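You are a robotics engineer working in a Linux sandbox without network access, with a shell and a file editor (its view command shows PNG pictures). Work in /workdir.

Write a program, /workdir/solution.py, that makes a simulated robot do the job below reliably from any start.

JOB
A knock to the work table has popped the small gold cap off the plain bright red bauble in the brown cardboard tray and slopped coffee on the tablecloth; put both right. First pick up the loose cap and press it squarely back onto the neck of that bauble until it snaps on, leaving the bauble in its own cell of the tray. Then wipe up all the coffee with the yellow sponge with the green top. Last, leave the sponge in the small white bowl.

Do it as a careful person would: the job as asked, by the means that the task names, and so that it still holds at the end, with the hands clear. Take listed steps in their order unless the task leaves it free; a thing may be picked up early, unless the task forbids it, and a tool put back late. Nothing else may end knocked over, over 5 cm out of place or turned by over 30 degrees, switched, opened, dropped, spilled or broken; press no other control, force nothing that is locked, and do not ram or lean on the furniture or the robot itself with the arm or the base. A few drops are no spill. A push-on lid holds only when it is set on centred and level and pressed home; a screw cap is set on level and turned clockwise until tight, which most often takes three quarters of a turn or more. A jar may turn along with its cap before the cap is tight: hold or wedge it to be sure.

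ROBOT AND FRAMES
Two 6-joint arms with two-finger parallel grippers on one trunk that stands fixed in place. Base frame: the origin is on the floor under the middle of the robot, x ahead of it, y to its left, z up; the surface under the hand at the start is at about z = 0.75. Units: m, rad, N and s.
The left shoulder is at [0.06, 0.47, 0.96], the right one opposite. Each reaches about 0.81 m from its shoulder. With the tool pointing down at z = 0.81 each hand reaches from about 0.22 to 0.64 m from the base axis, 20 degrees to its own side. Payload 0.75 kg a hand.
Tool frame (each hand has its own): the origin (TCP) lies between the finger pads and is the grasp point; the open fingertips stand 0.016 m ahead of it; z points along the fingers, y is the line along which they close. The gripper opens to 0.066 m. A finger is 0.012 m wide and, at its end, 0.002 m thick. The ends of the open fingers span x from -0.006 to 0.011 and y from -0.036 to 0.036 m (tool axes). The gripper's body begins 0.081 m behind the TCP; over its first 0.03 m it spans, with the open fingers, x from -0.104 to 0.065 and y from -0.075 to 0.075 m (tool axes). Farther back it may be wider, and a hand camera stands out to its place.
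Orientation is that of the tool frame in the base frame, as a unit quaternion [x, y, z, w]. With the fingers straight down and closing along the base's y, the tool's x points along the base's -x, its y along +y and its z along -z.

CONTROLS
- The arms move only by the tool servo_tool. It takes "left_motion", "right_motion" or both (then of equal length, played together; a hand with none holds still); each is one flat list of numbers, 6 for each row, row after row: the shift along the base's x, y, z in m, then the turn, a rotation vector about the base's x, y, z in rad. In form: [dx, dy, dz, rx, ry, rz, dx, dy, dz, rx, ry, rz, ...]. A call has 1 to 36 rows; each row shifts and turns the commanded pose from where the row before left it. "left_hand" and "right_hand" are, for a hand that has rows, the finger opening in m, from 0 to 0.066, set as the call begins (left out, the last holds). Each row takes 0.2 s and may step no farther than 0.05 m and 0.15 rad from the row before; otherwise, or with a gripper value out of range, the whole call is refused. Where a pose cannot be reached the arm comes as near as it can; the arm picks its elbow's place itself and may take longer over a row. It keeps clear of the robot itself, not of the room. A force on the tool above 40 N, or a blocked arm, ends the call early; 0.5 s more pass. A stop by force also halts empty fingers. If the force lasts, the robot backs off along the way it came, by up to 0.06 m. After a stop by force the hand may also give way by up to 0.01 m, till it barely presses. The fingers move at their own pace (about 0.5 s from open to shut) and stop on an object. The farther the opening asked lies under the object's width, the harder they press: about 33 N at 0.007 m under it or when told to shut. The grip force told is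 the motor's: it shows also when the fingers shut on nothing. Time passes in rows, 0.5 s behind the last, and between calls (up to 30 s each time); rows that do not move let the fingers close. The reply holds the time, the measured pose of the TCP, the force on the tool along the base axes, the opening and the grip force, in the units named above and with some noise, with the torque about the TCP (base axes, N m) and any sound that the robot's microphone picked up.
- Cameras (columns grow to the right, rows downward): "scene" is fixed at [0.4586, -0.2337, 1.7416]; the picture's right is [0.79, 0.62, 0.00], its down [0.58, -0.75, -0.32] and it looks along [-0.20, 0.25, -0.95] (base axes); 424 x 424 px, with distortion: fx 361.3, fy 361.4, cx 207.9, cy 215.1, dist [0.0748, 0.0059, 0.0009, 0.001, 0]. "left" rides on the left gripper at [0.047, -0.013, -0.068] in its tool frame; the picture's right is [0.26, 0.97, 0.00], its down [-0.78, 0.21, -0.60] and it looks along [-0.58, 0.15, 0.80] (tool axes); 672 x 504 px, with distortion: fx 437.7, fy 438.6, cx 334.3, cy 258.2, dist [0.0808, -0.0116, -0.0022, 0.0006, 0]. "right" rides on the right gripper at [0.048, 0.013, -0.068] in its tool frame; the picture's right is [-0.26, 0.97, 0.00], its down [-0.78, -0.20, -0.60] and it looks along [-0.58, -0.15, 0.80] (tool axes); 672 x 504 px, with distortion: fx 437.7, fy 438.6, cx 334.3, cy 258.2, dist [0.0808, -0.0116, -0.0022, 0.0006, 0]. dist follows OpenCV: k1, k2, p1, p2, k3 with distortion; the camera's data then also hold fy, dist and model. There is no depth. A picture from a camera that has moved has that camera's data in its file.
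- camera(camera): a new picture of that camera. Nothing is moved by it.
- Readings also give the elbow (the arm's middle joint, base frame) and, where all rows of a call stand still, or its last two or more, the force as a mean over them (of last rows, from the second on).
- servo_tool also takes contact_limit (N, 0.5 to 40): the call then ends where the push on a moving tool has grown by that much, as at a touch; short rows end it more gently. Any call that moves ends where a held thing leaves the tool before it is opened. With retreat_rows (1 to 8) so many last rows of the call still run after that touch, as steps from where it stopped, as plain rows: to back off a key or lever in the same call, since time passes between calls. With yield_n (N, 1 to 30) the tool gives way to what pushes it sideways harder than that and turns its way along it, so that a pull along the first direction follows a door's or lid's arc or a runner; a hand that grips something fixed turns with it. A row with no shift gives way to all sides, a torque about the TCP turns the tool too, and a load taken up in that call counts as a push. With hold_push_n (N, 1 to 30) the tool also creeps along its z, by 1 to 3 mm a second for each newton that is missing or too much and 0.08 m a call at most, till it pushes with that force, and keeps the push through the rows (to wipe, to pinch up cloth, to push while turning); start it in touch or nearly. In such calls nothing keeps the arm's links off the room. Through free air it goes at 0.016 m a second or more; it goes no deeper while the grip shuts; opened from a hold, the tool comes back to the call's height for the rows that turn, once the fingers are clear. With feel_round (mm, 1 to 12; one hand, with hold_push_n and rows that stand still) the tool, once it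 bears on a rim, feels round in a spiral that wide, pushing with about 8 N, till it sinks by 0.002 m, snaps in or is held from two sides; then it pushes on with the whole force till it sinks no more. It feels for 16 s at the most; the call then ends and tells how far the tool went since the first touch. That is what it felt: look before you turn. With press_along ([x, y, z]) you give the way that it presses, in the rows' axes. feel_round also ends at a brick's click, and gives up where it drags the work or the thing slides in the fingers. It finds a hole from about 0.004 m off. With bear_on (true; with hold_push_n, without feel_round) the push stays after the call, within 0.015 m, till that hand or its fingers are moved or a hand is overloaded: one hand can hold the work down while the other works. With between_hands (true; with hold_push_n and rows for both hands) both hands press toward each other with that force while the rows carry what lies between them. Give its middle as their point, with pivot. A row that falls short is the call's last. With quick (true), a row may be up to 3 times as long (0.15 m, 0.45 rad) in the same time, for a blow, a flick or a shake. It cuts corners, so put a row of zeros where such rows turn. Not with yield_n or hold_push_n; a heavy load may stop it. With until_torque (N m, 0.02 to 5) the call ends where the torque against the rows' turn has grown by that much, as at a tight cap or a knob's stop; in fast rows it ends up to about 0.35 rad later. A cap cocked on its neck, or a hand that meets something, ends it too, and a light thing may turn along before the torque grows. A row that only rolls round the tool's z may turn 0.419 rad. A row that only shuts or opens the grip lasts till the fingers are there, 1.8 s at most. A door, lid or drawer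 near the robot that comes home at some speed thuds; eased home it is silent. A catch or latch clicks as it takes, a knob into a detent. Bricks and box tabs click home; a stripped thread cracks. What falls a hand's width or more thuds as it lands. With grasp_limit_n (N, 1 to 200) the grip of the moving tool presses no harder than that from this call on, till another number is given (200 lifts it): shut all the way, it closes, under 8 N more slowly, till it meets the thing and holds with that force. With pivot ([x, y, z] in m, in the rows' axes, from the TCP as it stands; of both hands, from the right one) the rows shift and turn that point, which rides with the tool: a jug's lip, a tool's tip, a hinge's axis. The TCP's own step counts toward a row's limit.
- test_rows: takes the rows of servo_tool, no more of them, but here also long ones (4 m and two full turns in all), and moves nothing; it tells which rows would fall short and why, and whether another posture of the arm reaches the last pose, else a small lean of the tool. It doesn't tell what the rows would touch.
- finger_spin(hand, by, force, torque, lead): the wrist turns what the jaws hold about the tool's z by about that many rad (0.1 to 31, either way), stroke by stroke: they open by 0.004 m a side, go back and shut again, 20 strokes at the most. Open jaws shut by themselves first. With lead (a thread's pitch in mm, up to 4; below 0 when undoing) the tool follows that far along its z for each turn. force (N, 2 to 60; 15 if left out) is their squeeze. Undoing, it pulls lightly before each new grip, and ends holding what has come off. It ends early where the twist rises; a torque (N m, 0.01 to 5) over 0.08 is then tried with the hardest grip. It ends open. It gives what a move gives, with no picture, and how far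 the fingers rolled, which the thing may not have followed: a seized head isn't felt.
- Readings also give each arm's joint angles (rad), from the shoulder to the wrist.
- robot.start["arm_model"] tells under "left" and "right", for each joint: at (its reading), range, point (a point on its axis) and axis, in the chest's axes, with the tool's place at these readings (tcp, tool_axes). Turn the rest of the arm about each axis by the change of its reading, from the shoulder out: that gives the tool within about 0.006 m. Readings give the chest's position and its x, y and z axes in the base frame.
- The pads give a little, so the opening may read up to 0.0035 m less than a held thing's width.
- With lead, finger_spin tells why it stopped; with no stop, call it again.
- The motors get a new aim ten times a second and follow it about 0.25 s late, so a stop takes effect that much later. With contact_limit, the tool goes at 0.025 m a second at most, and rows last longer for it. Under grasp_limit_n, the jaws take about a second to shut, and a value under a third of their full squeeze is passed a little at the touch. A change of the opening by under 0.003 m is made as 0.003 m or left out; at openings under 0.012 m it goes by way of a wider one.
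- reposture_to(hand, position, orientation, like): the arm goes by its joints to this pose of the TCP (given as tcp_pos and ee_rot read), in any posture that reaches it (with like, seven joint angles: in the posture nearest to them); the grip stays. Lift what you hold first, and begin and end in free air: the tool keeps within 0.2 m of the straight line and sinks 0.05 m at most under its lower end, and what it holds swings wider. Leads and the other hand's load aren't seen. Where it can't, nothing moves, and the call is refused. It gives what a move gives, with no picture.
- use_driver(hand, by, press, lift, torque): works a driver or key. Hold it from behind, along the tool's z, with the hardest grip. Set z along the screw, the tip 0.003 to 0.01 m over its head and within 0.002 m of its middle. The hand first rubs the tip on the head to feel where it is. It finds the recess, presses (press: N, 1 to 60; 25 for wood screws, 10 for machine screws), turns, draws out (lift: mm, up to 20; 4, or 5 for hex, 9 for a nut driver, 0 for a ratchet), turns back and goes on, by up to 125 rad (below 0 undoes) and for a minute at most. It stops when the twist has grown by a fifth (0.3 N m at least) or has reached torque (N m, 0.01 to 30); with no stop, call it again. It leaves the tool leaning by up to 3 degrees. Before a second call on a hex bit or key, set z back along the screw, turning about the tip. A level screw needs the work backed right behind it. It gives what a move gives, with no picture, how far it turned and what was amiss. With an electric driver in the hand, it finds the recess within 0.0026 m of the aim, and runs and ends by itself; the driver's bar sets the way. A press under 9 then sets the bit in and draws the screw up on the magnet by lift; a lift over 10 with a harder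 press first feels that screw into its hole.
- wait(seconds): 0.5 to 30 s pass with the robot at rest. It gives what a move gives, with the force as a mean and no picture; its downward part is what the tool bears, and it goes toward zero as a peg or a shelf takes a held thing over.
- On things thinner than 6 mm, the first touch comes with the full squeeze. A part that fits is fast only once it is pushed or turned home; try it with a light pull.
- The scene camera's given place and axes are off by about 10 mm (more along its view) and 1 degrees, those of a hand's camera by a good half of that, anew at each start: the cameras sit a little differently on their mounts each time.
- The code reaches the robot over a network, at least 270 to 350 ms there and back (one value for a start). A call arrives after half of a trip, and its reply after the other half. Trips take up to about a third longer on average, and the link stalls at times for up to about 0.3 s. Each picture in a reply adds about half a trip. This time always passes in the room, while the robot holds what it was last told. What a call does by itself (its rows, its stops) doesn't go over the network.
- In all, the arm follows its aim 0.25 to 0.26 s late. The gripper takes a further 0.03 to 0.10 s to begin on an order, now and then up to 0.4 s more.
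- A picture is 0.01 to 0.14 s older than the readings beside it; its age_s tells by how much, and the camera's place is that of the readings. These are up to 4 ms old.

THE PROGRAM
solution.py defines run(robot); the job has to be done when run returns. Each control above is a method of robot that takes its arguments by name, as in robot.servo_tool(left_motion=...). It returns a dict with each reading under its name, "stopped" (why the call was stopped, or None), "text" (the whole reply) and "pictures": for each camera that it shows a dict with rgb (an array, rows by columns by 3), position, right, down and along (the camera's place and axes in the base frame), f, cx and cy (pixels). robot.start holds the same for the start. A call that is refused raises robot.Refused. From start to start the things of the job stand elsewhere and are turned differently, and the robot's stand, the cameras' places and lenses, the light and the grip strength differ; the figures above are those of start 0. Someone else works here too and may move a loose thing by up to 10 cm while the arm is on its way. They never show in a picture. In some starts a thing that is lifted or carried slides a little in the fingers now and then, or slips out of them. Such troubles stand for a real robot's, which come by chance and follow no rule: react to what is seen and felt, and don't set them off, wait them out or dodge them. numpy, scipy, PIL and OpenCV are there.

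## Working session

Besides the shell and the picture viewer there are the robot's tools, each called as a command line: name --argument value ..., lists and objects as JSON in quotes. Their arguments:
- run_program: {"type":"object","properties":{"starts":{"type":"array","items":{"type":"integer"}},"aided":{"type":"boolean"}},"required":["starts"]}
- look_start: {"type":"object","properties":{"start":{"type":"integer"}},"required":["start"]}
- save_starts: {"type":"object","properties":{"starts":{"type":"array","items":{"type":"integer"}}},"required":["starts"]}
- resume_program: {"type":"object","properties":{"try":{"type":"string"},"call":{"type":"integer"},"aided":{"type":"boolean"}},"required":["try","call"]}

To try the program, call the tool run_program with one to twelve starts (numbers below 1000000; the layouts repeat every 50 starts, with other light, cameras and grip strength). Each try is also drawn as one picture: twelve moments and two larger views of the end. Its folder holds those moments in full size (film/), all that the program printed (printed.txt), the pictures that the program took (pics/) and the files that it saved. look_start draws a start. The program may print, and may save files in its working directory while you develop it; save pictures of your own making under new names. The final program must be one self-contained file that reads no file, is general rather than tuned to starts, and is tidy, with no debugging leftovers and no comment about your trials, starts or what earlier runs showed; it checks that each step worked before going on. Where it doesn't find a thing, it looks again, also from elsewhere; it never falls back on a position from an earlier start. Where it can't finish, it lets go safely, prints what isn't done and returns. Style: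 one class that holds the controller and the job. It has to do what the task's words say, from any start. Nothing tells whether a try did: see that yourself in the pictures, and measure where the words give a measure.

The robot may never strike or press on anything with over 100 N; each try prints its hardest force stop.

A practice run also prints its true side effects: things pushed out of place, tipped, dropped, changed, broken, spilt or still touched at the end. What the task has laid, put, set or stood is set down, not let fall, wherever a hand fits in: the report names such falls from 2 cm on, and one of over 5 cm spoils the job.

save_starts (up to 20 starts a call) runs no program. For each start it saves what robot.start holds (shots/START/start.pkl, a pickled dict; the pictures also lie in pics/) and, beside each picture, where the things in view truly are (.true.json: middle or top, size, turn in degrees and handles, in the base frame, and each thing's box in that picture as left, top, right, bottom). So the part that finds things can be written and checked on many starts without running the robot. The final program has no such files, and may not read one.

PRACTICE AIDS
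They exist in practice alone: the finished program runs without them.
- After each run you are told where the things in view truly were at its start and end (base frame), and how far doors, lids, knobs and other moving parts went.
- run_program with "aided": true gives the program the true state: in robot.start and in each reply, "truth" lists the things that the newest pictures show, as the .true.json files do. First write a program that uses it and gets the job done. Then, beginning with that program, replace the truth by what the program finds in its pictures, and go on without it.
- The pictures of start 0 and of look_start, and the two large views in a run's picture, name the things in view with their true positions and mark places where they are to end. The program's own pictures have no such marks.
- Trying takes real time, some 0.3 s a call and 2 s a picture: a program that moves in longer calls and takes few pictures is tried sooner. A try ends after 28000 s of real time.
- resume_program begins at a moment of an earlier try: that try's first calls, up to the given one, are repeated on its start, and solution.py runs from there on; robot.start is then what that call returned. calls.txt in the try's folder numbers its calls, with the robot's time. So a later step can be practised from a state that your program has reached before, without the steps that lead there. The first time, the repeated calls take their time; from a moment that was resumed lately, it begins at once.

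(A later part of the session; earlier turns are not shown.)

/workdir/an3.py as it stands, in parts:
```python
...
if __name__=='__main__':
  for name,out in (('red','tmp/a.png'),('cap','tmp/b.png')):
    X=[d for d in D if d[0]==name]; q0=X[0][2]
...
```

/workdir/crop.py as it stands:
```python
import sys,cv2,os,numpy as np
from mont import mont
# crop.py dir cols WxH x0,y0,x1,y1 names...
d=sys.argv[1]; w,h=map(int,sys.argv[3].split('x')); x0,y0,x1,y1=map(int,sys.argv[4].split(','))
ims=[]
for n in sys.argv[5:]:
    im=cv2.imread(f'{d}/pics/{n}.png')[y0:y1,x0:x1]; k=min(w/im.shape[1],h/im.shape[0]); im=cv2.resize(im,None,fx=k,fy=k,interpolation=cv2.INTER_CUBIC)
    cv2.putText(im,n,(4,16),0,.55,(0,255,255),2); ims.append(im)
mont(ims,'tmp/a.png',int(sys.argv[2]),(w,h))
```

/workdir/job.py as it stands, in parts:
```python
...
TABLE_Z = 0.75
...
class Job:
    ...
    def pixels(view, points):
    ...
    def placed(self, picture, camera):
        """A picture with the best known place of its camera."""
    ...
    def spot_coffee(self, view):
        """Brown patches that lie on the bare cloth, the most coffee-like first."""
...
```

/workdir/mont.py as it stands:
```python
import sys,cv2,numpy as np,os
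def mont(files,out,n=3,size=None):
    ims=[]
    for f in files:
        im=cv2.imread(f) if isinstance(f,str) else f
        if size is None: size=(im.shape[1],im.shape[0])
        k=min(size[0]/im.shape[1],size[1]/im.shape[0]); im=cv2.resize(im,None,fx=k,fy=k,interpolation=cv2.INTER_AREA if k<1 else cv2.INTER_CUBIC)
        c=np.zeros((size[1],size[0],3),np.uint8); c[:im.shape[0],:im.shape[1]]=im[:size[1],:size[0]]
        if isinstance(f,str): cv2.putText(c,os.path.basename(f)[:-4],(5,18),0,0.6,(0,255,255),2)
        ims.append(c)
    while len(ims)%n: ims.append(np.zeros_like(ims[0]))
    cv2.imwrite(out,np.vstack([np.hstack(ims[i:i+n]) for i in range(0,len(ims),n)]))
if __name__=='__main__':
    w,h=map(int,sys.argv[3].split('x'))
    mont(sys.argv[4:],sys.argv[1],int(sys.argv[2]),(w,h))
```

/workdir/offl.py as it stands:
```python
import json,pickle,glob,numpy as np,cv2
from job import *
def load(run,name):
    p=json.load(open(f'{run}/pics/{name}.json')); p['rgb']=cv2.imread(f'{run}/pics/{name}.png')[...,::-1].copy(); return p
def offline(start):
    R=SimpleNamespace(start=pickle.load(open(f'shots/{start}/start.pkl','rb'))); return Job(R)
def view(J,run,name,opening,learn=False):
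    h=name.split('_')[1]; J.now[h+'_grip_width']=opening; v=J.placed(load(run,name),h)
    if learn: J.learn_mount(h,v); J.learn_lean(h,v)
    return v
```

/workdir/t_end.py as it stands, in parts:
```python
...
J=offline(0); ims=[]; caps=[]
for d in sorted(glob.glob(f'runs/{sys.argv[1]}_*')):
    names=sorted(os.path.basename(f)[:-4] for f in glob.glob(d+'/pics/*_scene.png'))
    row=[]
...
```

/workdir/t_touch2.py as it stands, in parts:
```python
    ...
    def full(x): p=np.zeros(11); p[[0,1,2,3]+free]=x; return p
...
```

View /workdir/tmp/a.png

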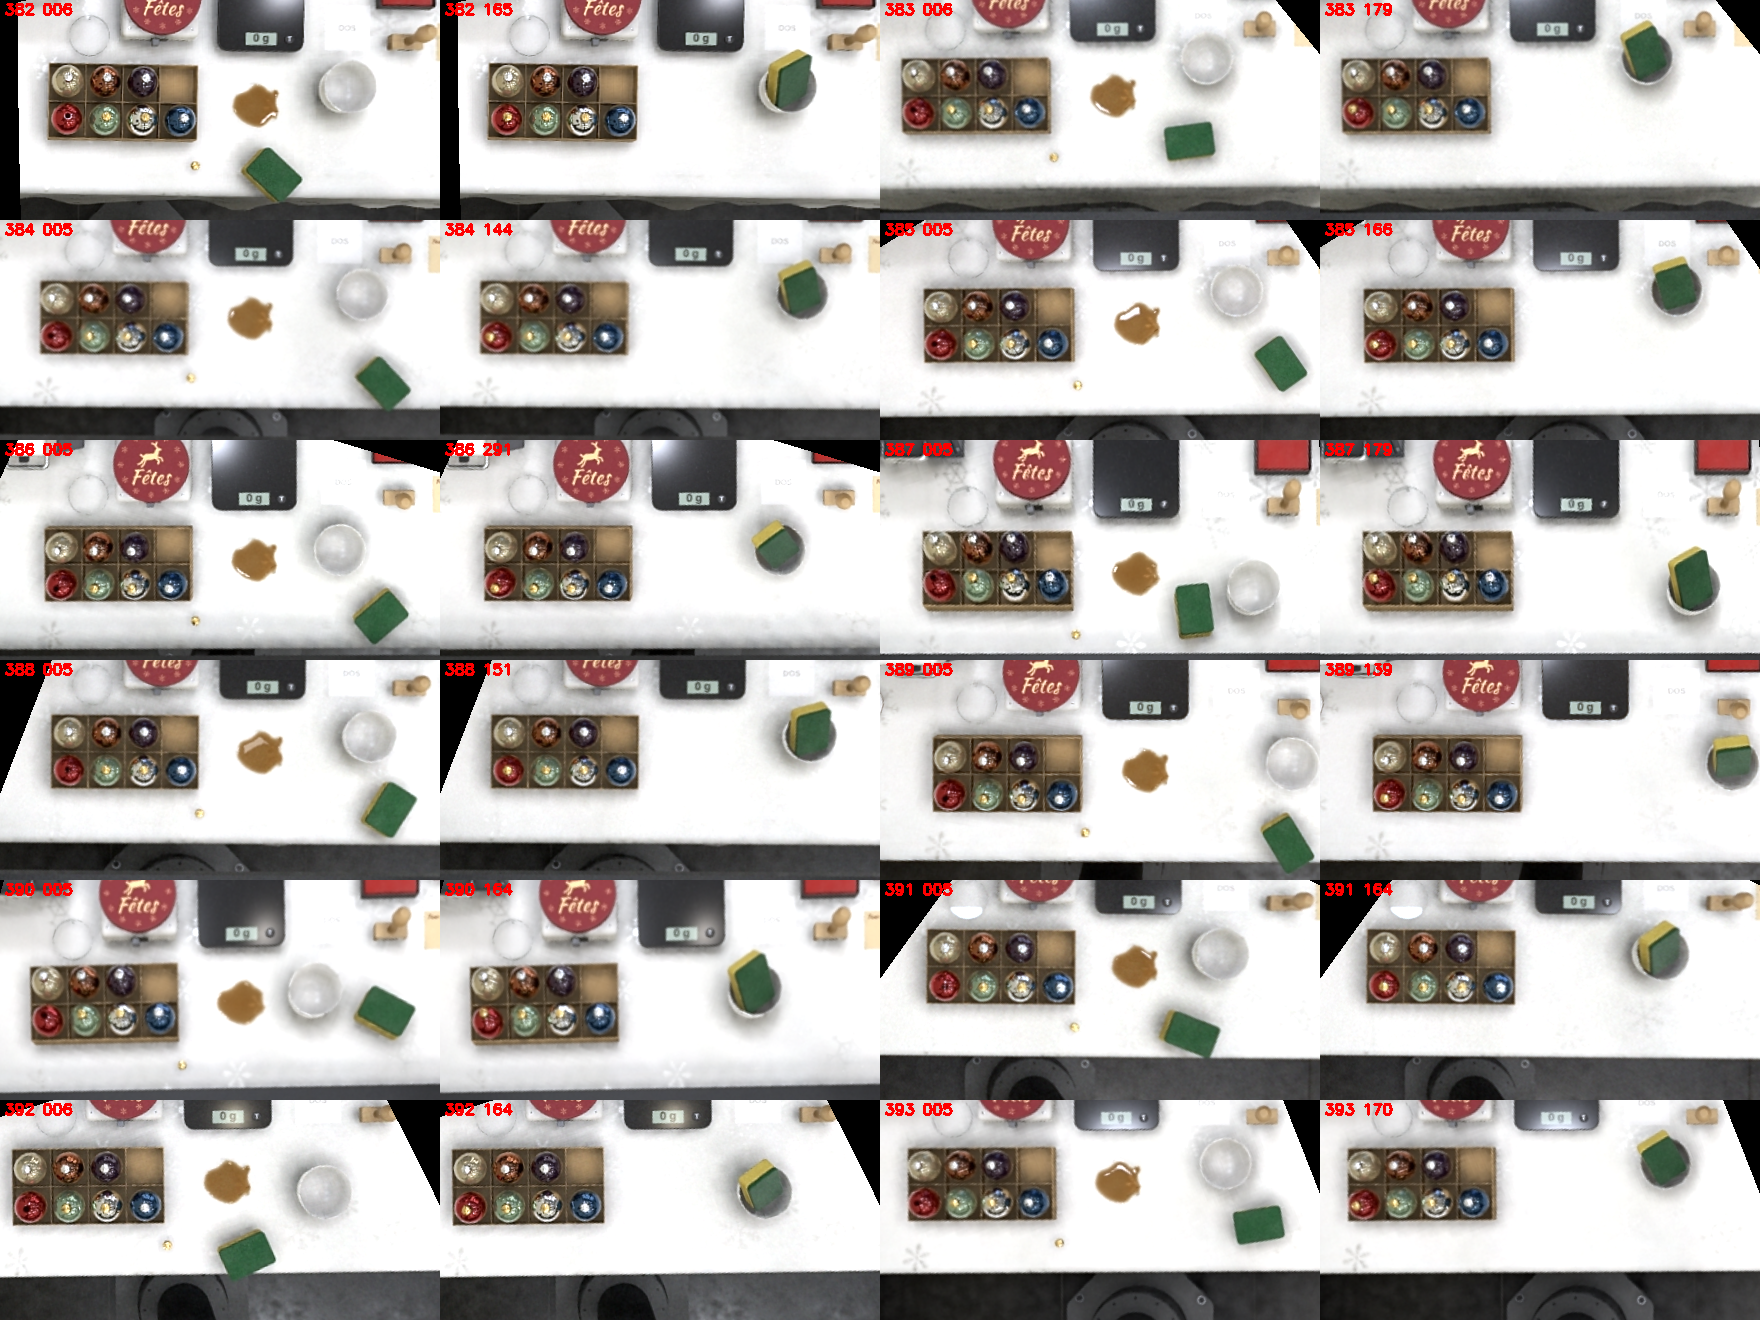

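View /workdir/runs/090_start386/film.png

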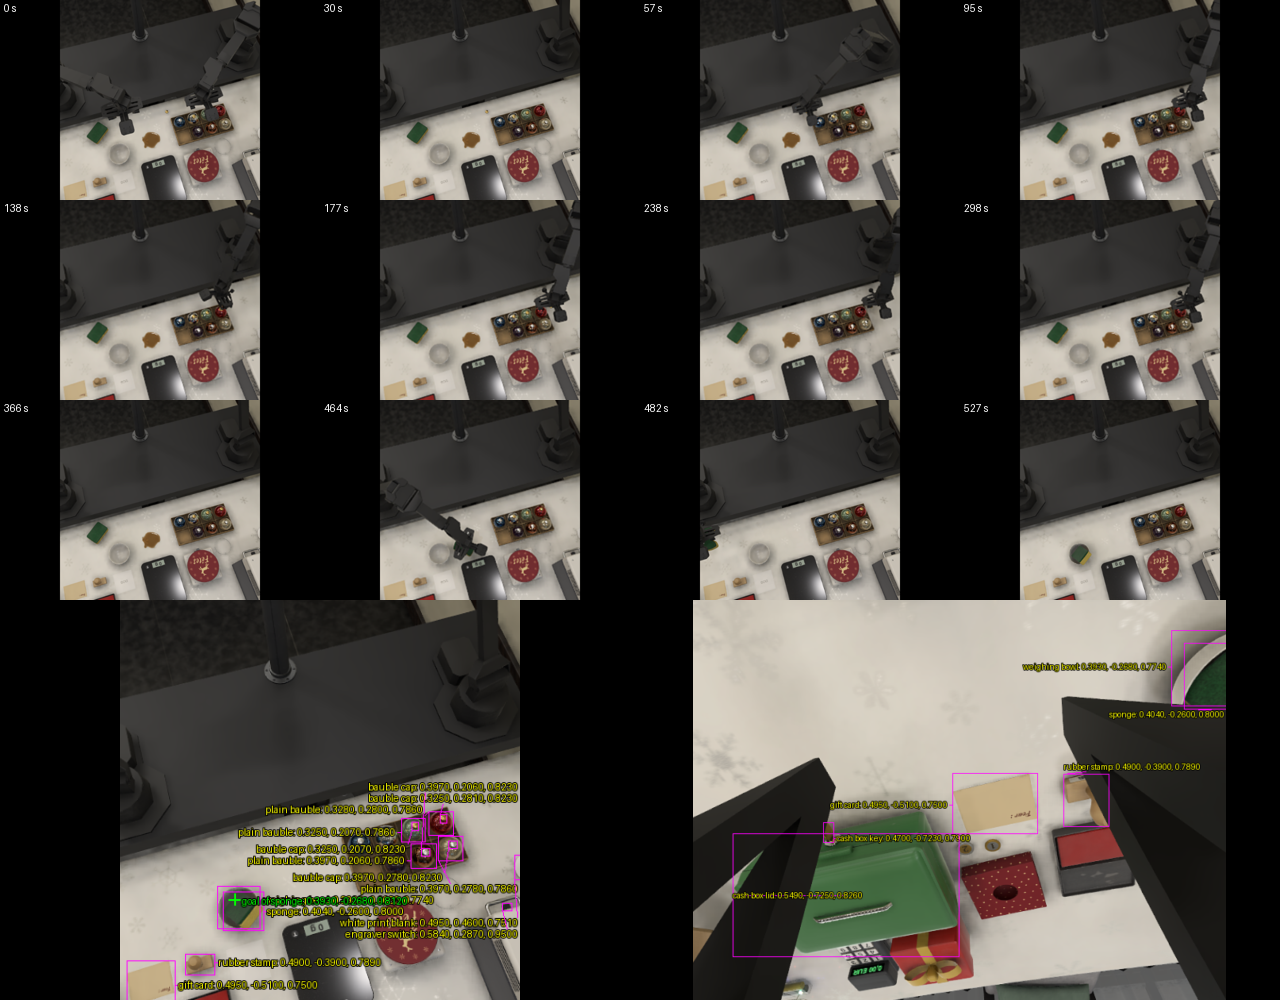

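```bash
cd /workdir && cat > t_end2.py <<'E'
from offl import *
import os,sys
from mont import mont
J=offline(0); ims=[]
for d in sorted(glob.glob(f'runs/{sys.argv[1]}_*')):
    names=sorted(os.path.basename(f)[:-4] for f in glob.glob(d+'/pics/*_scene.png'))
    v0=J.placed(load(d,names[1]),'scene'); c=J.spot_coffee(v0)[0]
    p=load(d,names[-1]); v=J.placed(p,'scene')
    g=np.stack(np.meshgrid(np.linspace(.09,-.09,200),np.linspace(.09,-.09,200),indexing='ij'),-1)
    pts=np.dstack([g+c.centre[:2],np.full((200,200),TABLE_Z)])
    px=np.float32(J.pixels(v,pts)); im=cv2.remap(p['rgb'],px[...,0],px[...,1],cv2.INTER_CUBIC).astype(float)
    med=np.median(im.reshape(-1,3),0)
    out=np.uint8(np.clip(170+4*(im-med),0,255))[...,::-1].copy()
    spots=J.pixels(v,c.points); raw=cv2.GaussianBlur(p['rgb'].astype(float),(0,0),1)
    col=raw[np.int32(spots[:,1]+.5),np.int32(spots[:,0]+.5)]; tint=1-col[:,2]/col[:,0]-(1-med[2]/med[0])
    print(d[-3:],'tint over old spill: mean %.3f max %.3f'%(tint.mean(),tint.max()))
    cv2.putText(out,d[-3:],(4,14),0,.5,(0,0,255),2); ims.append(out)
mont(ims,'tmp/b.png',6,(200,200))
E
python3 t_end2.py 090; python3 crop.py runs/090_start386 6 280x210 100,40,600,415 039_left 042_left 049_left 052_left 059_left 061_left 068_left 070_left 080_left 083_left 085_left 099_left 101_left 103_left 106_left 109_left 112_left 114_left 125_left 134_left 140_left 142_left 149_left 155_left 157_left 171_left 173_left 191_left 193_left
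```

```text
382 tint over old spill: mean -0.002 max 0.006
383 tint over old spill: mean -0.004 max 0.006
384 tint over old spill: mean -0.001 max 0.006
385 tint over old spill: mean -0.003 max 0.007
386 tint over old spill: mean -0.000 max 0.007
387 tint over old spill: mean -0.007 max 0.003
388 tint over old spill: mean -0.002 max 0.007
389 tint over old spill: mean -0.004 max 0.002
390 tint over old spill: mean -0.003 max 0.004
391 tint over old spill: mean -0.003 max 0.005
392 tint over old spill: mean -0.002 max 0.005
393 tint over old spill: mean -0.001 max 0.006
```

View /workdir/tmp/b.png

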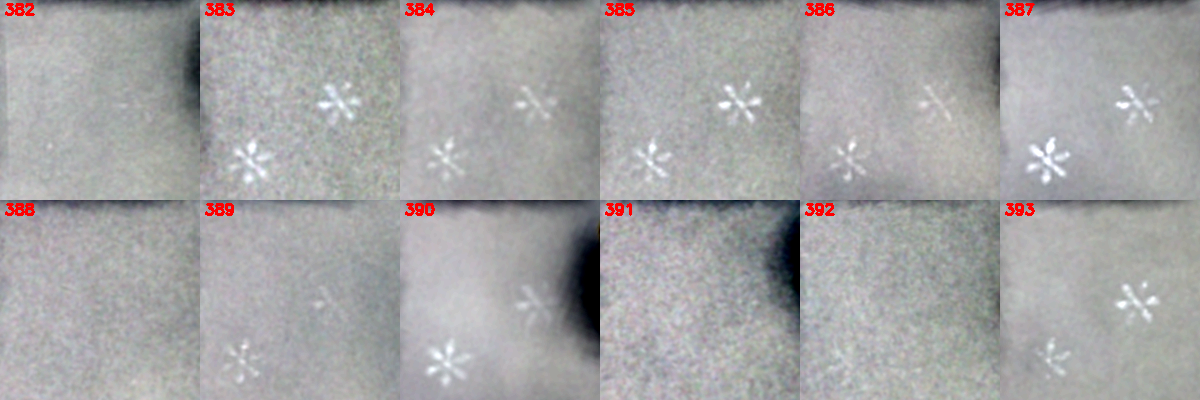

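View /workdir/tmp/a.png

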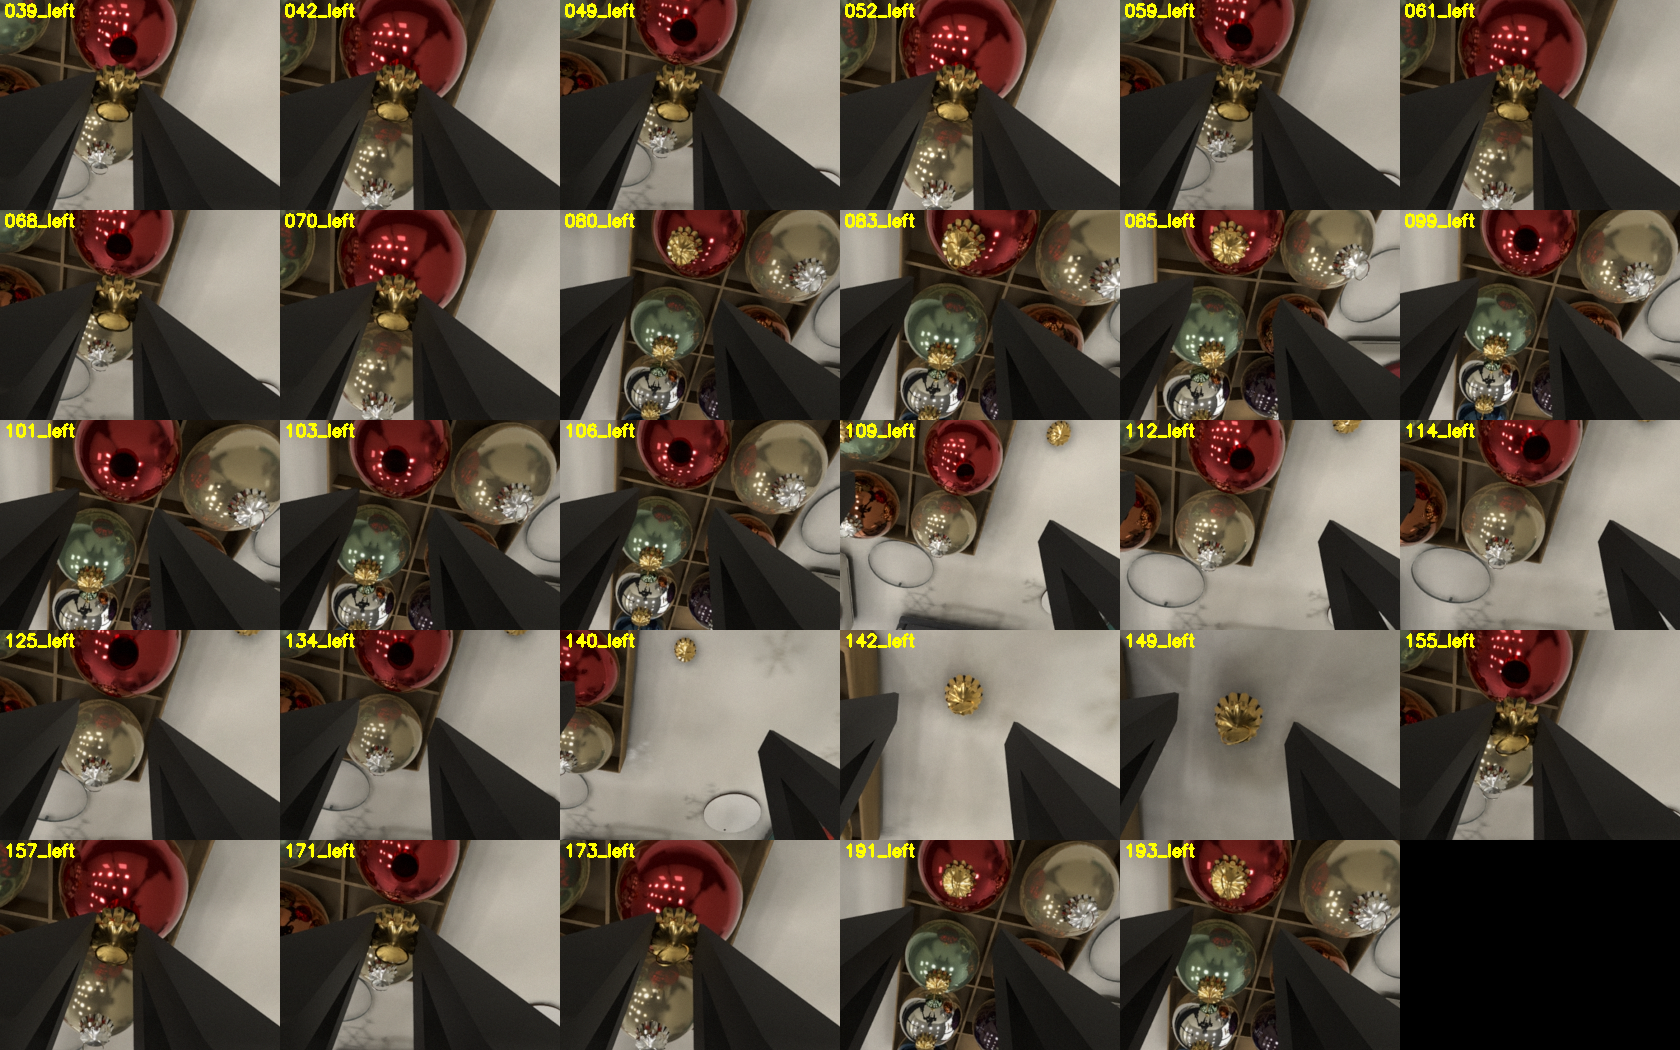

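```bash
cd /workdir && cat src/40_cap.py; sed -n 60,95p runs/090_start386/calls.txt | tr '\n' ';'; ls runs/090_start386/film; python3 - <<'E'
import json,glob
for n in ('080','083','085','099','101'):
    p=json.load(open(f'/workdir/runs/090_start386/pics/{n}_left.json')); print(n,{k:v for k,v in p.items() if k in('position','time_s','age_s')})
E
```

```text
    # -------------------------------------------------------------- the cap

    def cap_bauble(self):
        axis = None
        for _ in range(16):
            if axis is None:
                self.snapped = False
                held = self.fetch_cap()
                if held is None or not self.set_cap_on(held):
                    continue
            elif axis[2] < np.cos(0.3):
                self.set_upright(axis, NECK_RISE)
            else:
                self.press_from_above(axis)
            axis = self.cap_on_neck()
            if self.snapped and (axis is None or axis[2] >= np.cos(0.3)):
                return
        if not self.snapped:
            raise RuntimeError("the cap did not snap on")

    def fetch_cap(self):
        """Make the bauble ready, and bring the cap to its side of the tray; gives how the cap is held, or None."""
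        hand = "left"
        self.grip(hand, OPEN)
        self.come_over_ball(None)
        self.right_bare_neck()
        fix = self.arms[hand].fix
        held = self.take_cap(hand)
        if held is not None:
            self.arms[hand].fix = fix
            self.travel(hand, self.way_round(self.pose(hand)[0], self.ball))
        return held

    def take_cap(self, hand):
        """Pick the cap off the cloth; gives the middle of its foot in the tool frame, from the fingertips."""
        self.grip(hand, OPEN)
        self.arms[hand].mount_views.clear()
        view, patch = self.locate(hand, self.spot_cap, "cap", self.cap)
        self.cap = None
        foot = self.cap_on_cloth(view, patch.centre * [1, 1, 0] + TABLE_Z * UP, 0.03)
        if foot is None:
            return None
        hemmed_in = self.is_hemmed_in(view, foot)
        self.move(hand, foot + 0.04 * UP, DOWNWARD, **{hand + "_hand": 0.04})
        view = self.look(hand)
        self.learn_mount(hand, view)
        foot = self.cap_on_cloth(view, foot, 0.015)
        if foot is None:
            return None
        lie = self.find_lie(view, foot + 0.008 * UP)
        if lie and lie.tilt:
            if hemmed_in:
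                raise RuntimeError("the cap has tipped over where the fingers have no room")
            self.cap = self.right_cap(hand, lie)
            return None
        foot = self.feel_cloth(hand, foot, DOWNWARD)
        foot = self.cap_on_cloth(self.look(hand), foot, 0.008)
        if foot is None:
            return None
        self.settle(hand, foot + 0.002 * UP, DOWNWARD, 0.001, 6)
        self.grip(hand, 0, 200)
        if not self.has_cap(hand):
            self.grip(hand, 0.04)
            return None
        self.arms[hand].laden = True
        tip, axes = self.pose(hand)
        return axes.T @ (foot + 0.001 * UP - tip) * [1, 0, 1]

    def feel_cloth(self, hand, place, axes):
        """Touch the cloth with the fingers astride a place, and lift them; gives the place at the height felt."""
        self.settle(hand, place + 0.025 * UP, axes, 0.003, 4)
        self.move(hand, place + 0.008 * UP, axes)
        self.touch(hand, NOWHERE, place[2])
        place = np.r_[place[:2], self.pose(hand)[0][2]]
        self.dip(hand, NOWHERE, place[2] + 0.006)
        self.move(hand, place + 0.010 * UP, axes)
        return place

    def right_cap(self, hand, lie):
        """Pinch a tipped cap lightly, so that it can swivel, and roll it onto its foot; gives its new place."""
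        way, hinge = lie.way, np.cross(UP, lie.way)
        axes = self.facing(way * np.sign(way @ self.outreach(hand, lie.centre)))
        place = self.feel_cloth(hand, np.r_[lie.centre[:2], TABLE_Z], axes)
        lie = self.find_lie(self.look(hand), place + 0.008 * UP) or lie
        pivot = np.r_[lie.centre[:2], place[2] + 0.009] - 0.001 * way

        def rocked(lean, drag, sink):
            leaning = self.turn(lean * hinge) @ axes
            return pivot - drag * way - sink * UP + 0.003 * leaning[:, 2], leaning

        self.settle(hand, *rocked(0.25, 0, 0), 0.001, 4)
        self.grip(hand, 0, 12)
        for stage in ((0.25, 0.005, 0.003), (0.25, 0.008, 0.003), (0, 0.012, 0.003), (-0.25, 0.016, 0.003),
                      (-0.25, 0.016, 0.006)):
            self.move(hand, *rocked(*stage), 0.004, learn=False)
        self.press(hand, NOWHERE)
        self.let_go(hand, 0.04)
        self.move(hand, self.pose(hand)[0] + 0.04 * UP, axes)
        return place - 0.016 * way

    def cap_on_cloth(self, view, foot, leeway):
        sight = self.find_cap(view, foot + 0.004 * UP, leeway)
        return None if sight is None else view.eye + sight * (foot[2] + 0.004 - view.eye[2]) / sight[2] - 0.004 * UP

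    def has_cap(self, hand):
        return 0.012 < self.opening(hand) < 0.0175

    def see_ball(self, held=None):
        """Look at the bauble from where the hand is and note its middle; None if it doesn't show."""
        view = self.look("left")
        view.hidden = self.finger_mask(view) | (held is not None and self.cap_mask(view, held))
        ball = self.find_ball(view, self.ball, 0, view.hidden) or self.find_ball(view, self.ball, 0.015, view.hidden)
        if ball is None:
            return None
        self.ball = ball.centre
        return view

    def come_over_ball(self, held):
        view, patch = self.locate("left", self.spot_bauble, "red bauble", self.ball)
        self.ball = patch.centre
        self.move("left", self.ball + 0.09 * UP, DOWNWARD)
        view = self.look("left")
        hidden = self.finger_mask(view) | (held is not None and self.cap_mask(view, held))
        self.learn_lean("left", view)
        ball = self.find_ball(view, self.ball, 0.02, hidden)
        if ball:
            self.ball = ball.centre

    def set_cap_on(self, held):
        """Try the cap on the neck with light touches till it sinks, press it, and let go.

        If the cap has moved in the fingers or the neck leans, the cap goes back on the cloth; that gives False.
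        """
        hand, axis, axes, lost, first, deep = "left", UP, DOWNWARD, False, None, 0.0025
        for _ in range(12):
            if lost and self.has_cap(hand):
                self.come_over_ball(held)
            lost = True
            if not self.has_cap(hand):
                break
            self.move(hand, self.ball + NECK_RISE * axis + [0.006, 0, 0.040] - axes @ held, axes)
            view = self.see_ball(held)
            neck = view and self.find_neck(view, self.ball, view.hidden)
            if not neck:
                continue
            first = first or view
            if not self.sits_as_before(view, first) or (view is not first and neck.axis[2] < np.cos(0.07)):
                break
            axis, axes = neck.axis, self.swing(UP, UP + neck.axis) @ DOWNWARD
            self.move(hand, self.ball + NECK_RISE * axis + [0.001, -0.0007, 0.005] - axes @ held, axes)
            view = self.see_ball(held)
            seen = view and self.find_held(view, held, AHEAD)
            if seen is None:
                continue
            held, mouth, lost = seen, self.ball + NECK_RISE * axis + next(self.aims), False
            self.line_up(held, mouth, axes)
            depth = self.touch_neck(held, mouth, deep)
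            if depth > deep and self.has_cap(hand):
                for force in (6, 10, 13):
                    if self.snapped or self.sunk(held, mouth) > deep + 0.003 or not self.press(hand, force * UP):
                        break
                self.press(hand, NOWHERE)
                self.let_go(hand, 0.03)
                return True
            deep = min(deep, max(depth + 0.0023, 0.001))
            self.dip(hand, held, mouth[2] + 0.005)
            if depth < -0.0016:
                break
        if not self.has_cap(hand):
            self.let_go(hand, 0.03)
            return True
        self.cap = self.set_down(hand, self.ball - 0.1 * AHEAD)
        return False

    def right_bare_neck(self):
        """The cap hardly takes on a leaning neck, so the empty fingers set it upright."""
        for height in (0.075, 0.07, 0.085, 0.075):
            self.travel("left", self.ball + height * UP + 0.006 * AHEAD)
            view = self.see_ball()
            neck = view and self.find_neck(view, self.ball, view.hidden)
            if neck and neck.axis[2] > np.cos(0.05):
                return
            if neck:
                self.set_upright(neck.axis, NECK_RISE - 0.0025)

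    def touch_neck(self, held, mouth, deep):
        """Lower the cap with a few newtons, and once more where it is nearly deep; gives how far it sank."""
        if not self.has_cap("left"):
            return -np.inf
        self.touch("left", held, mouth[2])
        if -0.0012 < self.sunk(held, mouth) - deep < 0.0002:
            self.touch("left", held, mouth[2] - 0.002)
        return self.sunk(held, mouth)

    def sunk(self, held, mouth):
        return mouth[2] - self.point("left", held)[0][2]

    def line_up(self, held, mouth, axes):
        """Nudge the base joint and the wrist till a dip of the shoulder would land the cap on the mouth."""
        for _ in range(8):
            angles = self.joints("left")
            foot, jacobian = self.point("left", held)
            slant = jacobian[:, 1] / jacobian[2, 1]
            landing = (jacobian - np.outer(slant, jacobian[2]))[:2, [0, 4]]
            change = np.zeros(6)
            change[[0, 4]] = np.linalg.solve(landing, (mouth - foot + slant * (foot - mouth)[2])[:2])
            size = np.abs(change) * np.linalg.norm(jacobian, axis=0)
            if size.max() > 0.003 or not 0.0015 < (foot - mouth)[2] < 0.008:
                self.move("left", mouth + 0.004 * slant - axes @ held, axes)
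            elif size.max() > 0.0003:
                change[size <= 0.0003] = 0
                self.steer("left", [angles + change / 2, angles + change])
            else:
                break

    def along(self, axis):
        """The left tool's axes, tipped so that the fingers point down a leaning axis, as far as there is room."""
        lean, axes = self.turn_of(self.swing(UP, axis)), self.pose("left")[1]
        return self.turn(self.unit(lean) * min(np.linalg.norm(lean), 0.38)) @ self.swing(-axes[:, 2], UP) @ axes

    def cap_on_neck(self):
        """The way from the bauble's middle to the cap on it; None if the neck is bare.

        The hand turns crosswise, so that its fingers face the flat sides of the cap's loop.
        """
        axis, axes = None, CROSSWISE
        self.travel("left", self.ball + 0.08 * UP, self.along(UP))
        self.move("left", self.ball + 0.09 * UP, axes)
        self.learn_lean("left", self.look("left"))
        for height in (0.07, 0.075, 0.09):
            self.travel("left", self.ball - height * axes[:, 2], axes)
            view = self.see_ball()
            crown = view and self.find_crown(view, self.ball, view.hidden)
            if crown:
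                axis, before, axes = crown.axis, axes, self.along(crown.axis)
                if axes[:, 2] @ before[:, 2] > np.cos(0.12):
                    break
        return axis

    def press_from_above(self, axis):
        """Straddle the cap's loop, so that the fingertips bear on its shoulders, and push it home."""
        hand, axes = "left", self.along(axis)
        top = self.ball + (NECK_RISE - 0.0035 + CAP_HEIGHT) * axis
        for _ in range(4):
            self.move(hand, top + 0.015 * axis, axes, left_hand=0.024)
            self.line_up(NOWHERE, top - 0.0005 * axes[:, 0], axes)
            for _ in range(3):
                if self.sunk(NOWHERE, top) < -0.002:
                    self.dip(hand, NOWHERE, top[2] + 0.0012, learn=True)
            if self.grip(hand, 0.008) < 0.012:
                self.dip(hand, NOWHERE, top[2] - 0.002, rest=False)
                through_foot = self.unit(top - self.ball + BALL_RADIUS * UP)
                for force in (8, 13, 17, 21, 25):
                    strayed = np.linalg.norm(self.pose(hand)[0] - top) > 0.005
                    if self.snapped or strayed or not self.press(hand, force * through_foot):
                        break
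                self.press(hand, NOWHERE)
                self.dip(hand, NOWHERE, self.pose(hand)[0][2] + 0.002)
                self.grip(hand, 0.024)
                return
            top += max(0.0007 - self.sunk(NOWHERE, top), 0) * axis
            self.grip(hand, 0.024)

    def set_upright(self, axis, rise):
        """Take a leaning bauble by its cap or its neck, that far from its middle, and turn it about the middle."""
        hand, axes = "left", self.along(axis)
        hold = self.ball + rise * axis
        self.move(hand, hold - 0.02 * axes[:, 2], axes, left_hand=0.026)
        self.settle(hand, hold, axes, 0.0015)
        if self.grip(hand, 0, 15) > 0.008:
            tip, axes = self.pose(hand)
            turns = self.turn(np.outer(np.linspace(0.1, 1, 10), self.turn_of(self.swing(axis, UP))))
            self.follow(hand, [(self.ball + turn @ (tip - self.ball) - 0.001 * UP, turn @ axes) for turn in turns])
        self.grip(hand, 0.026)

60 121.7 s servo_tool;61 127.1 s servo_tool;62 127.4 s camera;63 129.9 s servo_tool;64 130.2 s camera;65 133.3 s servo_tool;66 133.6 s camera;67 136.2 s servo_tool;68 138.4 s servo_tool;69 140.4 s servo_tool;70 142.6 s servo_tool;71 144.6 s servo_tool;72 147.5 s servo_tool;73 151.1 s servo_tool;74 152.6 s servo_tool;75 154.8 s servo_tool;76 157.0 s servo_tool;77 157.4 s camera;78 159.8 s servo_tool;79 160.2 s camera;80 162.6 s servo_tool;81 162.9 s camera;82 165.3 s servo_tool;83 165.7 s camera;84 167.7 s servo_tool;85 173.7 s servo_tool;86 174.0 s camera;87 177.1 s servo_tool;88 177.4 s camera;89 180.1 s servo_tool;90 180.5 s camera;91 183.1 s servo_tool;92 185.2 s servo_tool;93 187.2 s servo_tool;94 189.3 s servo_tool;95 192.4 s servo_tool;00_0s.png
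01_30s.png
02_57s.png
03_95s.png
04_138s.png
05_177s.png
06_238s.png
07_298s.png
08_366s.png
09_464s.png
10_482s.png
11_527s.png
080 {'position': [0.3095, 0.3214, 0.9597], 'age_s': 0.019}
083 {'position': [0.3113, 0.3231, 0.9331], 'age_s': 0.024}
085 {'position': [0.2807, 0.3177, 0.942], 'age_s': 0.026}
099 {'position': [0.3154, 0.3354, 0.9519], 'age_s': 0.021}
101 {'position': [0.3156, 0.3329, 0.9339], 'age_s': 0.029}
```

```bash
cd /workdir && python3 crop.py runs/090_start386 3 500x500 190,0,470,280 068_left 070_left 080_left 083_left 085_left 099_left; cat devres.py devbase.py; grep -n "def find_crown" -A32 src/*.py | cut -d- -f3- ; grep -n "def press" -A22 src/15_arm.py
```

```text
def run(robot):
    J=Dev(robot)
    try:
        t=[x for x in robot.start['truth'] if x['name']=='plain bauble'][0]; J.ball=np.array(t['centre'])-[0,0,.002]
        J.grip('left',.04); J.come_over_ball(None); J.come_over_ball(None)
        for i in range(5):
            axis=J.cap_on_neck()
            if axis is None or J.snapped: break
            if axis[2]<np.cos(.2): J.set_upright(axis)
            else: J.press_from_above(axis)
    finally: J.dump()

import pickle
np.set_printoptions(linewidth=200,suppress=True,precision=1)
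class Dev(Job):
    def __init__(s,robot):
        s.views=[]; s.file=open('log.txt','w')
        for h in ('left','right'):
            if h not in robot.start.setdefault('pictures',{}): robot.start['pictures'][h]=robot.camera(camera=h)['pictures'][h]
        super().__init__(robot)
    def say(s,*a): print('t%.0f'%s.now['time_s'],*a,file=s.file,flush=True)
    def sound(s):
        return ' '.join(l for l in s.now['text'].split('\n') if not l.startswith(('left_','right_','chest','time_s','stops so far')) and 'joints allow' not in l)
    def send(s,hand,aims,**k):
        r=super().send(hand,aims,**k)
        s.say('   .',hand[0],s.pose(hand)[0]*1e3,'F',np.array(s.now[hand+'_force']),'w %.1f g %.0f'%(s.opening(hand)*1e3,s.now[hand+'_grip_force']),'q',np.round(np.array(s.now[hand+'_joint angles'])[JOINTS]*57.3).astype(int),s.sound(),s.now['stopped'] or '')
        if s.sound(): s.say('!!',s.sound()[:150])
        return r
    def look(s,c):
        r=s.robot.camera(camera=c); s.last_truth=r.get('truth'); v=s.placed(r['pictures'][c],c); v.truth=s.last_truth; s.views.append((c,s.now['time_s'],v))
        T=s.last_truth or []
        near=[(t['name'][:8],t['centre'],t.get('tilt'),t.get('yaw')) for t in T if t['name']=='sponge' or 'cap' in t['name'] and t['centre'][2]<.8 or 'baub' in t['name'] and s.ball is not None and np.linalg.norm(np.array(t['centre'])-s.ball)<.055]
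        s.say('  look',len(s.views)-1,c,near[:3] if c!='scene' else ''); return v
    def dump(s):
        for c,t,v in s.views: v.__dict__.pop('hidden',None)
        pickle.dump(s.views,open('views.pkl','wb'))
def brief(x):
    if isinstance(x,np.ndarray): return str(x*1e3) if x.size<4 else '.'
    if isinstance(x,(float,np.floating)): return '%.4g'%x
    if isinstance(x,(list,tuple)): return '('+' '.join(map(brief,x[:4]))+')'
    if isinstance(x,SimpleNamespace): return 'view' if hasattr(x,'rgb') else '{'+' '.join(k+'='+brief(v) for k,v in vars(x).items() if k in('centre','score','share','axis','way','doubt','length','width','up','tilt','cost'))+'}'
    return getattr(x,'__name__',str(x))
def traced(name,before=False):
    f=getattr(Job,name)
    def g(s,*a,**k):
        if before: s.say('>',name,brief(a))
        r=f(s,*a,**k)
        if not before or r is not None: s.say(name,brief(r))
        return r
    g.__name__=name; setattr(Dev,name,g)
for n in 'spot_cap spot_bauble spot_sponge spot_coffee spot_bowl find_vertical find_neck find_held sits_as_before cap_on_neck cap_on_cloth dents straddle spot_stains find_rim scene_shift has_sponge find_sponge rim_beneath clings cap_pose'.split():
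    if hasattr(Job,n): traced(n)
for n in 'take_cap right_cap right_bare_neck set_upright set_down set_cap_on press_from_above press locate take_sponge wipe put_sponge carry_to_bowl tuck_in nudge bowl_is_filled leave_sponge'.split():
    if hasattr(Job,n): traced(n,True)
def _touch(s,held,mouth,deep):
    r=Job.touch_neck(s,held,mouth,deep); off=s.point('left',held)[0]-mouth
    s.say('TOUCH',r>deep,'off',off*1e3,'aim',(mouth-s.ball)*1e3,'held',held*1e3,'F',np.array(s.now['left_force'])); return r
Dev.touch_neck=_touch
def _put(s,hand,*a):
    send=s.send
    def spy(h,aims,**k):
        r=send(h,aims,**k); T=[]
        for c in (h,'scene'):
            s.look(c); T+=s.last_truth or []
        D={t['name'][-6:]:(np.array(t['centre'])*1e3).round().astype(int).tolist() for t in T if 'bowl' in t['name'] or t['name']=='sponge'}
        s.say('PUT tip',s.pose(h)[0]*1e3,D); return r
    s.say('> put_sponge',s.bowl.centre*1e3)
    if 'truth' in s.robot.start: s.send=spy
    Job.put_sponge(s,hand,*a); s.__dict__.pop('send',None)
Dev.put_sponge=_put
src/30_close.py:106:    def find_crown(self, view, ball, hidden):
        """The way from the bauble's middle to a cap that sits on it: a gold disc with no gold around it."""
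        red, green, blue = self.colours(view, 1.0)
        gold = np.clip((green - blue) / (red + 0.08), 0.05, 0.3) * (green > 0.55 * red) * ~hidden
        disc = np.vstack([self.ring(NOWHERE, UP, radius, 24) for radius in (0.003, 0.006, 0.0078, 0.0086)])
        rings = [disc, np.vstack([self.ring(NOWHERE, UP, radius, 36) for radius in (0.0100, 0.0108)])]
        lean = np.zeros(2)
        for step in (0.04, 0.006):
            leans = lean + (np.indices((33, 33)).reshape(2, -1).T - 16) * step
            turns = self.turn(np.cross(UP, np.c_[leans, np.zeros(len(leans))]))
            places = [ball + (points + CROWN_RISE * UP) @ turns.swapaxes(1, 2) for points in rings]
            inner, outer = (self.sample(gold, self.pixels(view, points)) for points in places)
            score = inner.mean(1) - outer.mean(1)
            lean = leans[score.argmax()]
        return SimpleNamespace(axis=turns[score.argmax()] @ UP) if score.max() > 0.12 else None

    def gold_blobs(self, view, least):
        red, green, blue = self.colours(view)
        gold = ((red + green) / 2 - blue > 0.27 * red + 0.03) & (green > 0.62 * red) & (green < 1.08 * red)
        return self.blobs(gold, least, 5)

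    def blob_as_ball(self, view, blob, radius):
        """The middle of a roundish thing of a known radius, and how round it looks."""
        hull = cv2.convexHull(blob.astype(np.float32))[:, 0]
        rays = self.rays(view, hull)
        facing = self.swing(UP, rays.mean(0))
        flat = rays @ facing
        flat = (flat[:, :2] / flat[:, 2:] * 1000).astype(np.float32)
        moments = cv2.moments(flat)
        area = max(moments["m00"], 1e-6)
        ray = self.unit(facing @ [moments["m10"] / area, moments["m01"] / area, 1000])
        sides = cv2.minAreaRect(flat)[1]
        return view.eye + ray * radius * 1000 / np.sqrt(area / np.pi), min(sides) / max(max(sides), 1e-6)
153:    def press(self, hand, force):
154-        """Push against a force: each joint is asked for as much more as its share of that force bends it."""
155-        arm = self.arms[hand]
156-        bend = -force @ self.point(hand, NOWHERE)[1] / STIFFNESS
157-        bend[1] += arm.lag[1, 1] if force.any() else 0
158-        goal = self.forward(arm, self.joints(hand) + arm.lag[:, 0] + bend)[:2]
159-        return self.send(hand, self.line(arm.aim, goal, 1.0))
160-
161-    def outreach(self, hand, place):
162-        """The level way from the shoulder to a place."""
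163-        return (place - self.arms[hand].points[1]) * [1, 1, 0]
164-
165-    def within(self, hand, place, reach):
166-        way = self.outreach(hand, place)
167-        return place - self.unit(way) * max(np.linalg.norm(way) - reach, 0)
168-
169-    def grip(self, hand, opening, force=None):
170-        options = {hand + "_hand": float(opening)}
171-        if force:
172-            options["grasp_limit_n"] = force
173-        self.send(hand, [self.arms[hand].aim] * (7 if force else 3), **options)
174-        return self.opening(hand)
175-
```

View /workdir/tmp/a.png

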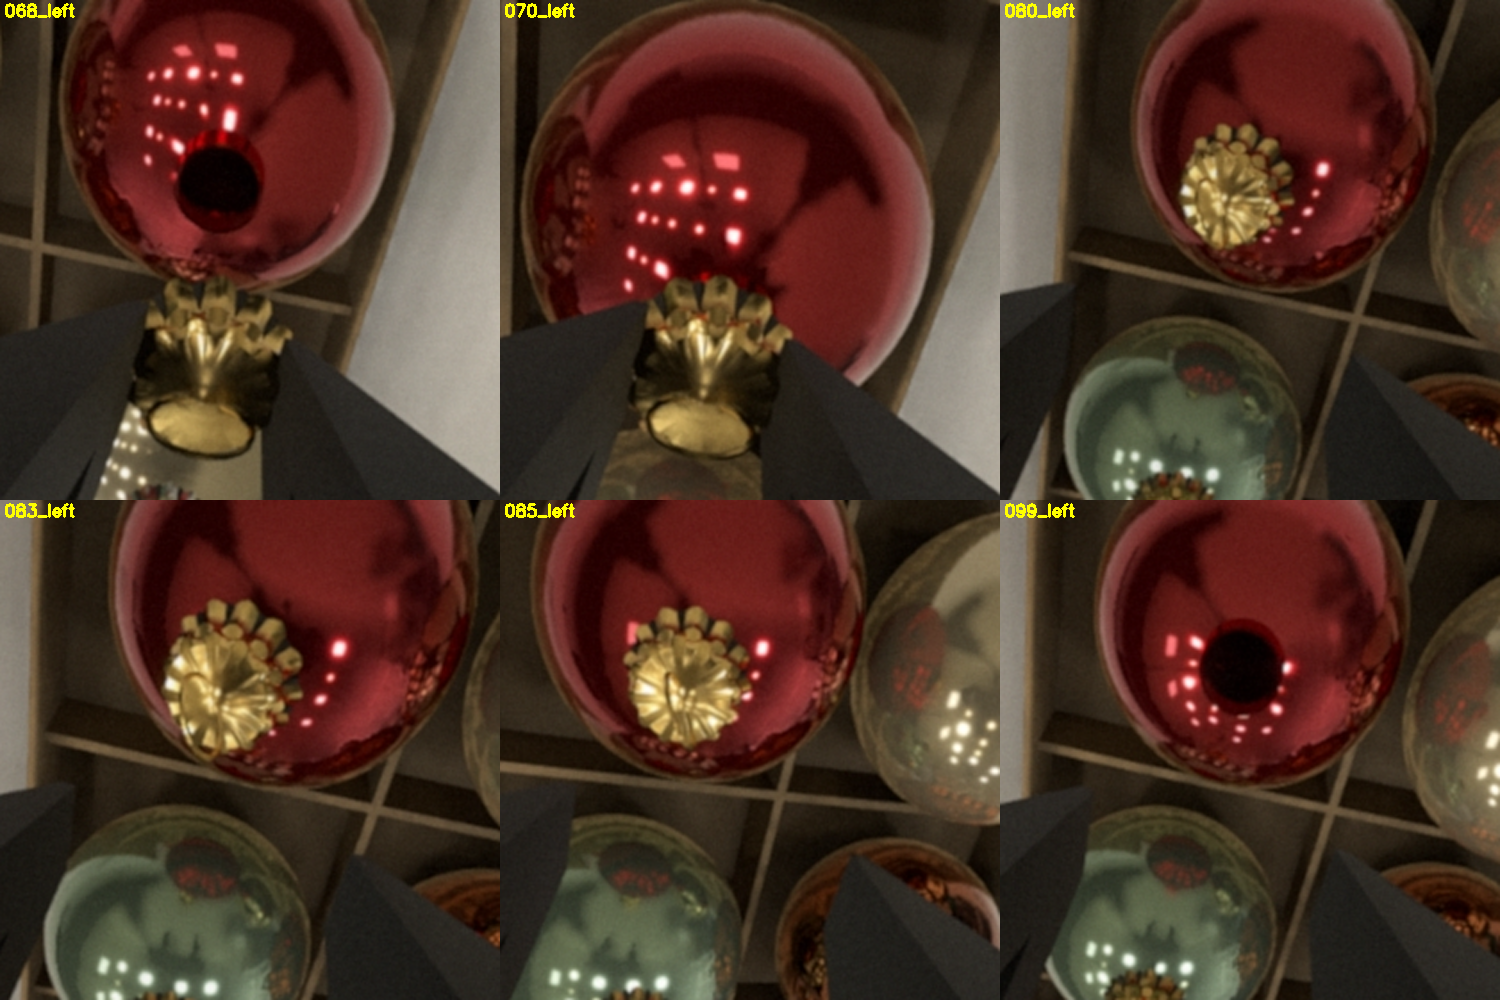

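```bash
cd /workdir && cat > t_top.py <<'E'
import glob,re,numpy as np
rows=[]
for f in sorted(glob.glob('runs/0[3-9]*/log.txt')):
    L=open(f).read().split('\n')
    for i,l in enumerate(L):
        m=re.search(r'> (press_from_above|set_upright) \(\[(.*?)\]( [\d.]+)?',l)
        if not m: continue
        if m.group(1)=='set_upright' and m.group(3) and float(m.group(3))<.034: continue
        a=np.array(m.group(2).split(),float)/1e3; snap=False; after='?'; F=[]
        for k in L[i+1:]:
            if 'snap' in k: snap=True
            p=re.search(r'> press \(left \[(.*?)\]',k)
            if p: F.append(round(np.linalg.norm(np.array(p.group(1).split(),float))/1e3))
            q=re.search(r'cap_on_neck (.*)',k)
            if q: after=q.group(1); break
        b=None if 'None' in after or after=='?' else np.array(after.strip('[] ').split(),float)/1e3
        rows.append((f[5:-8],m.group(1)[:5],np.degrees(np.arccos(min(a[2],1))),a[:2].round(2),snap,max(F+[0]),'GONE' if b is None else '%.0f'%np.degrees(np.arccos(min(b[2],1)))))
new=[r for r in rows if r[0]>='061']
print(len(rows),len(new))
for r in sorted(rows,key=lambda r:r[2]):
    if r[2]>7 or not r[4] or r[6]=='GONE': print(r[0],r[1],'%.0f'%r[2],*r[3:])
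for lo,hi in((0,4),(4,7),(7,11),(11,18)):
    s=[r for r in new if r[1]=='press' and lo<=r[2]<hi]; print(lo,hi,len(s),'snap',sum(r[4] for r in s),'gone',sum(r[6]=='GONE' for r in s))
E
python3 t_top.py; sed -n 45,60p runs/090_start386/calls.txt | tr '\n' ';'; cat devall.py | head -30; cat devx.py
```

```text
24 18
066_start333 press 9 [-0.16 -0.01] True 13 11
050_start218 press 9 [ 0.16 -0.03] True 13 5
080_start301 press 10 [-0.17  0.05] False 0 11
080_start301 press 11 [-0.17  0.06] False 0 11
080_start301 press 11 [-0.17  0.06] False 0 11
080_start301 press 11 [-0.17  0.07] False 0 11
080_start301 press 11 [-0.18  0.06] False 0 11
080_start301 press 11 [-0.18  0.06] False 0 10
061_start311 press 12 [ 0.2  -0.02] True 8 13
061_start311 set_u 29 [0.49 0.03] False 0 12
0 4 9 snap 9 gone 0
4 7 0 snap 0 gone 0
7 11 7 snap 1 gone 0
11 18 1 snap 1 gone 0
45 95.6 s camera;46 98.2 s servo_tool;47 98.6 s camera;48 101.0 s servo_tool;49 102.7 s servo_tool;50 105.1 s servo_tool;51 107.5 s servo_tool;52 107.9 s camera;53 110.6 s servo_tool;54 110.9 s camera;55 113.3 s servo_tool;56 115.0 s servo_tool;57 116.4 s servo_tool;58 117.7 s servo_tool;59 119.3 s servo_tool;60 121.7 s servo_tool;import traceback
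def run(robot):
    J=Dev(robot)
    try: drive(J,robot)
    except Exception as e: J.say('CRASH',traceback.format_exc()); print('CRASH',repr(e))
    finally: J.dump()
def drive(J,robot): J.run()
```

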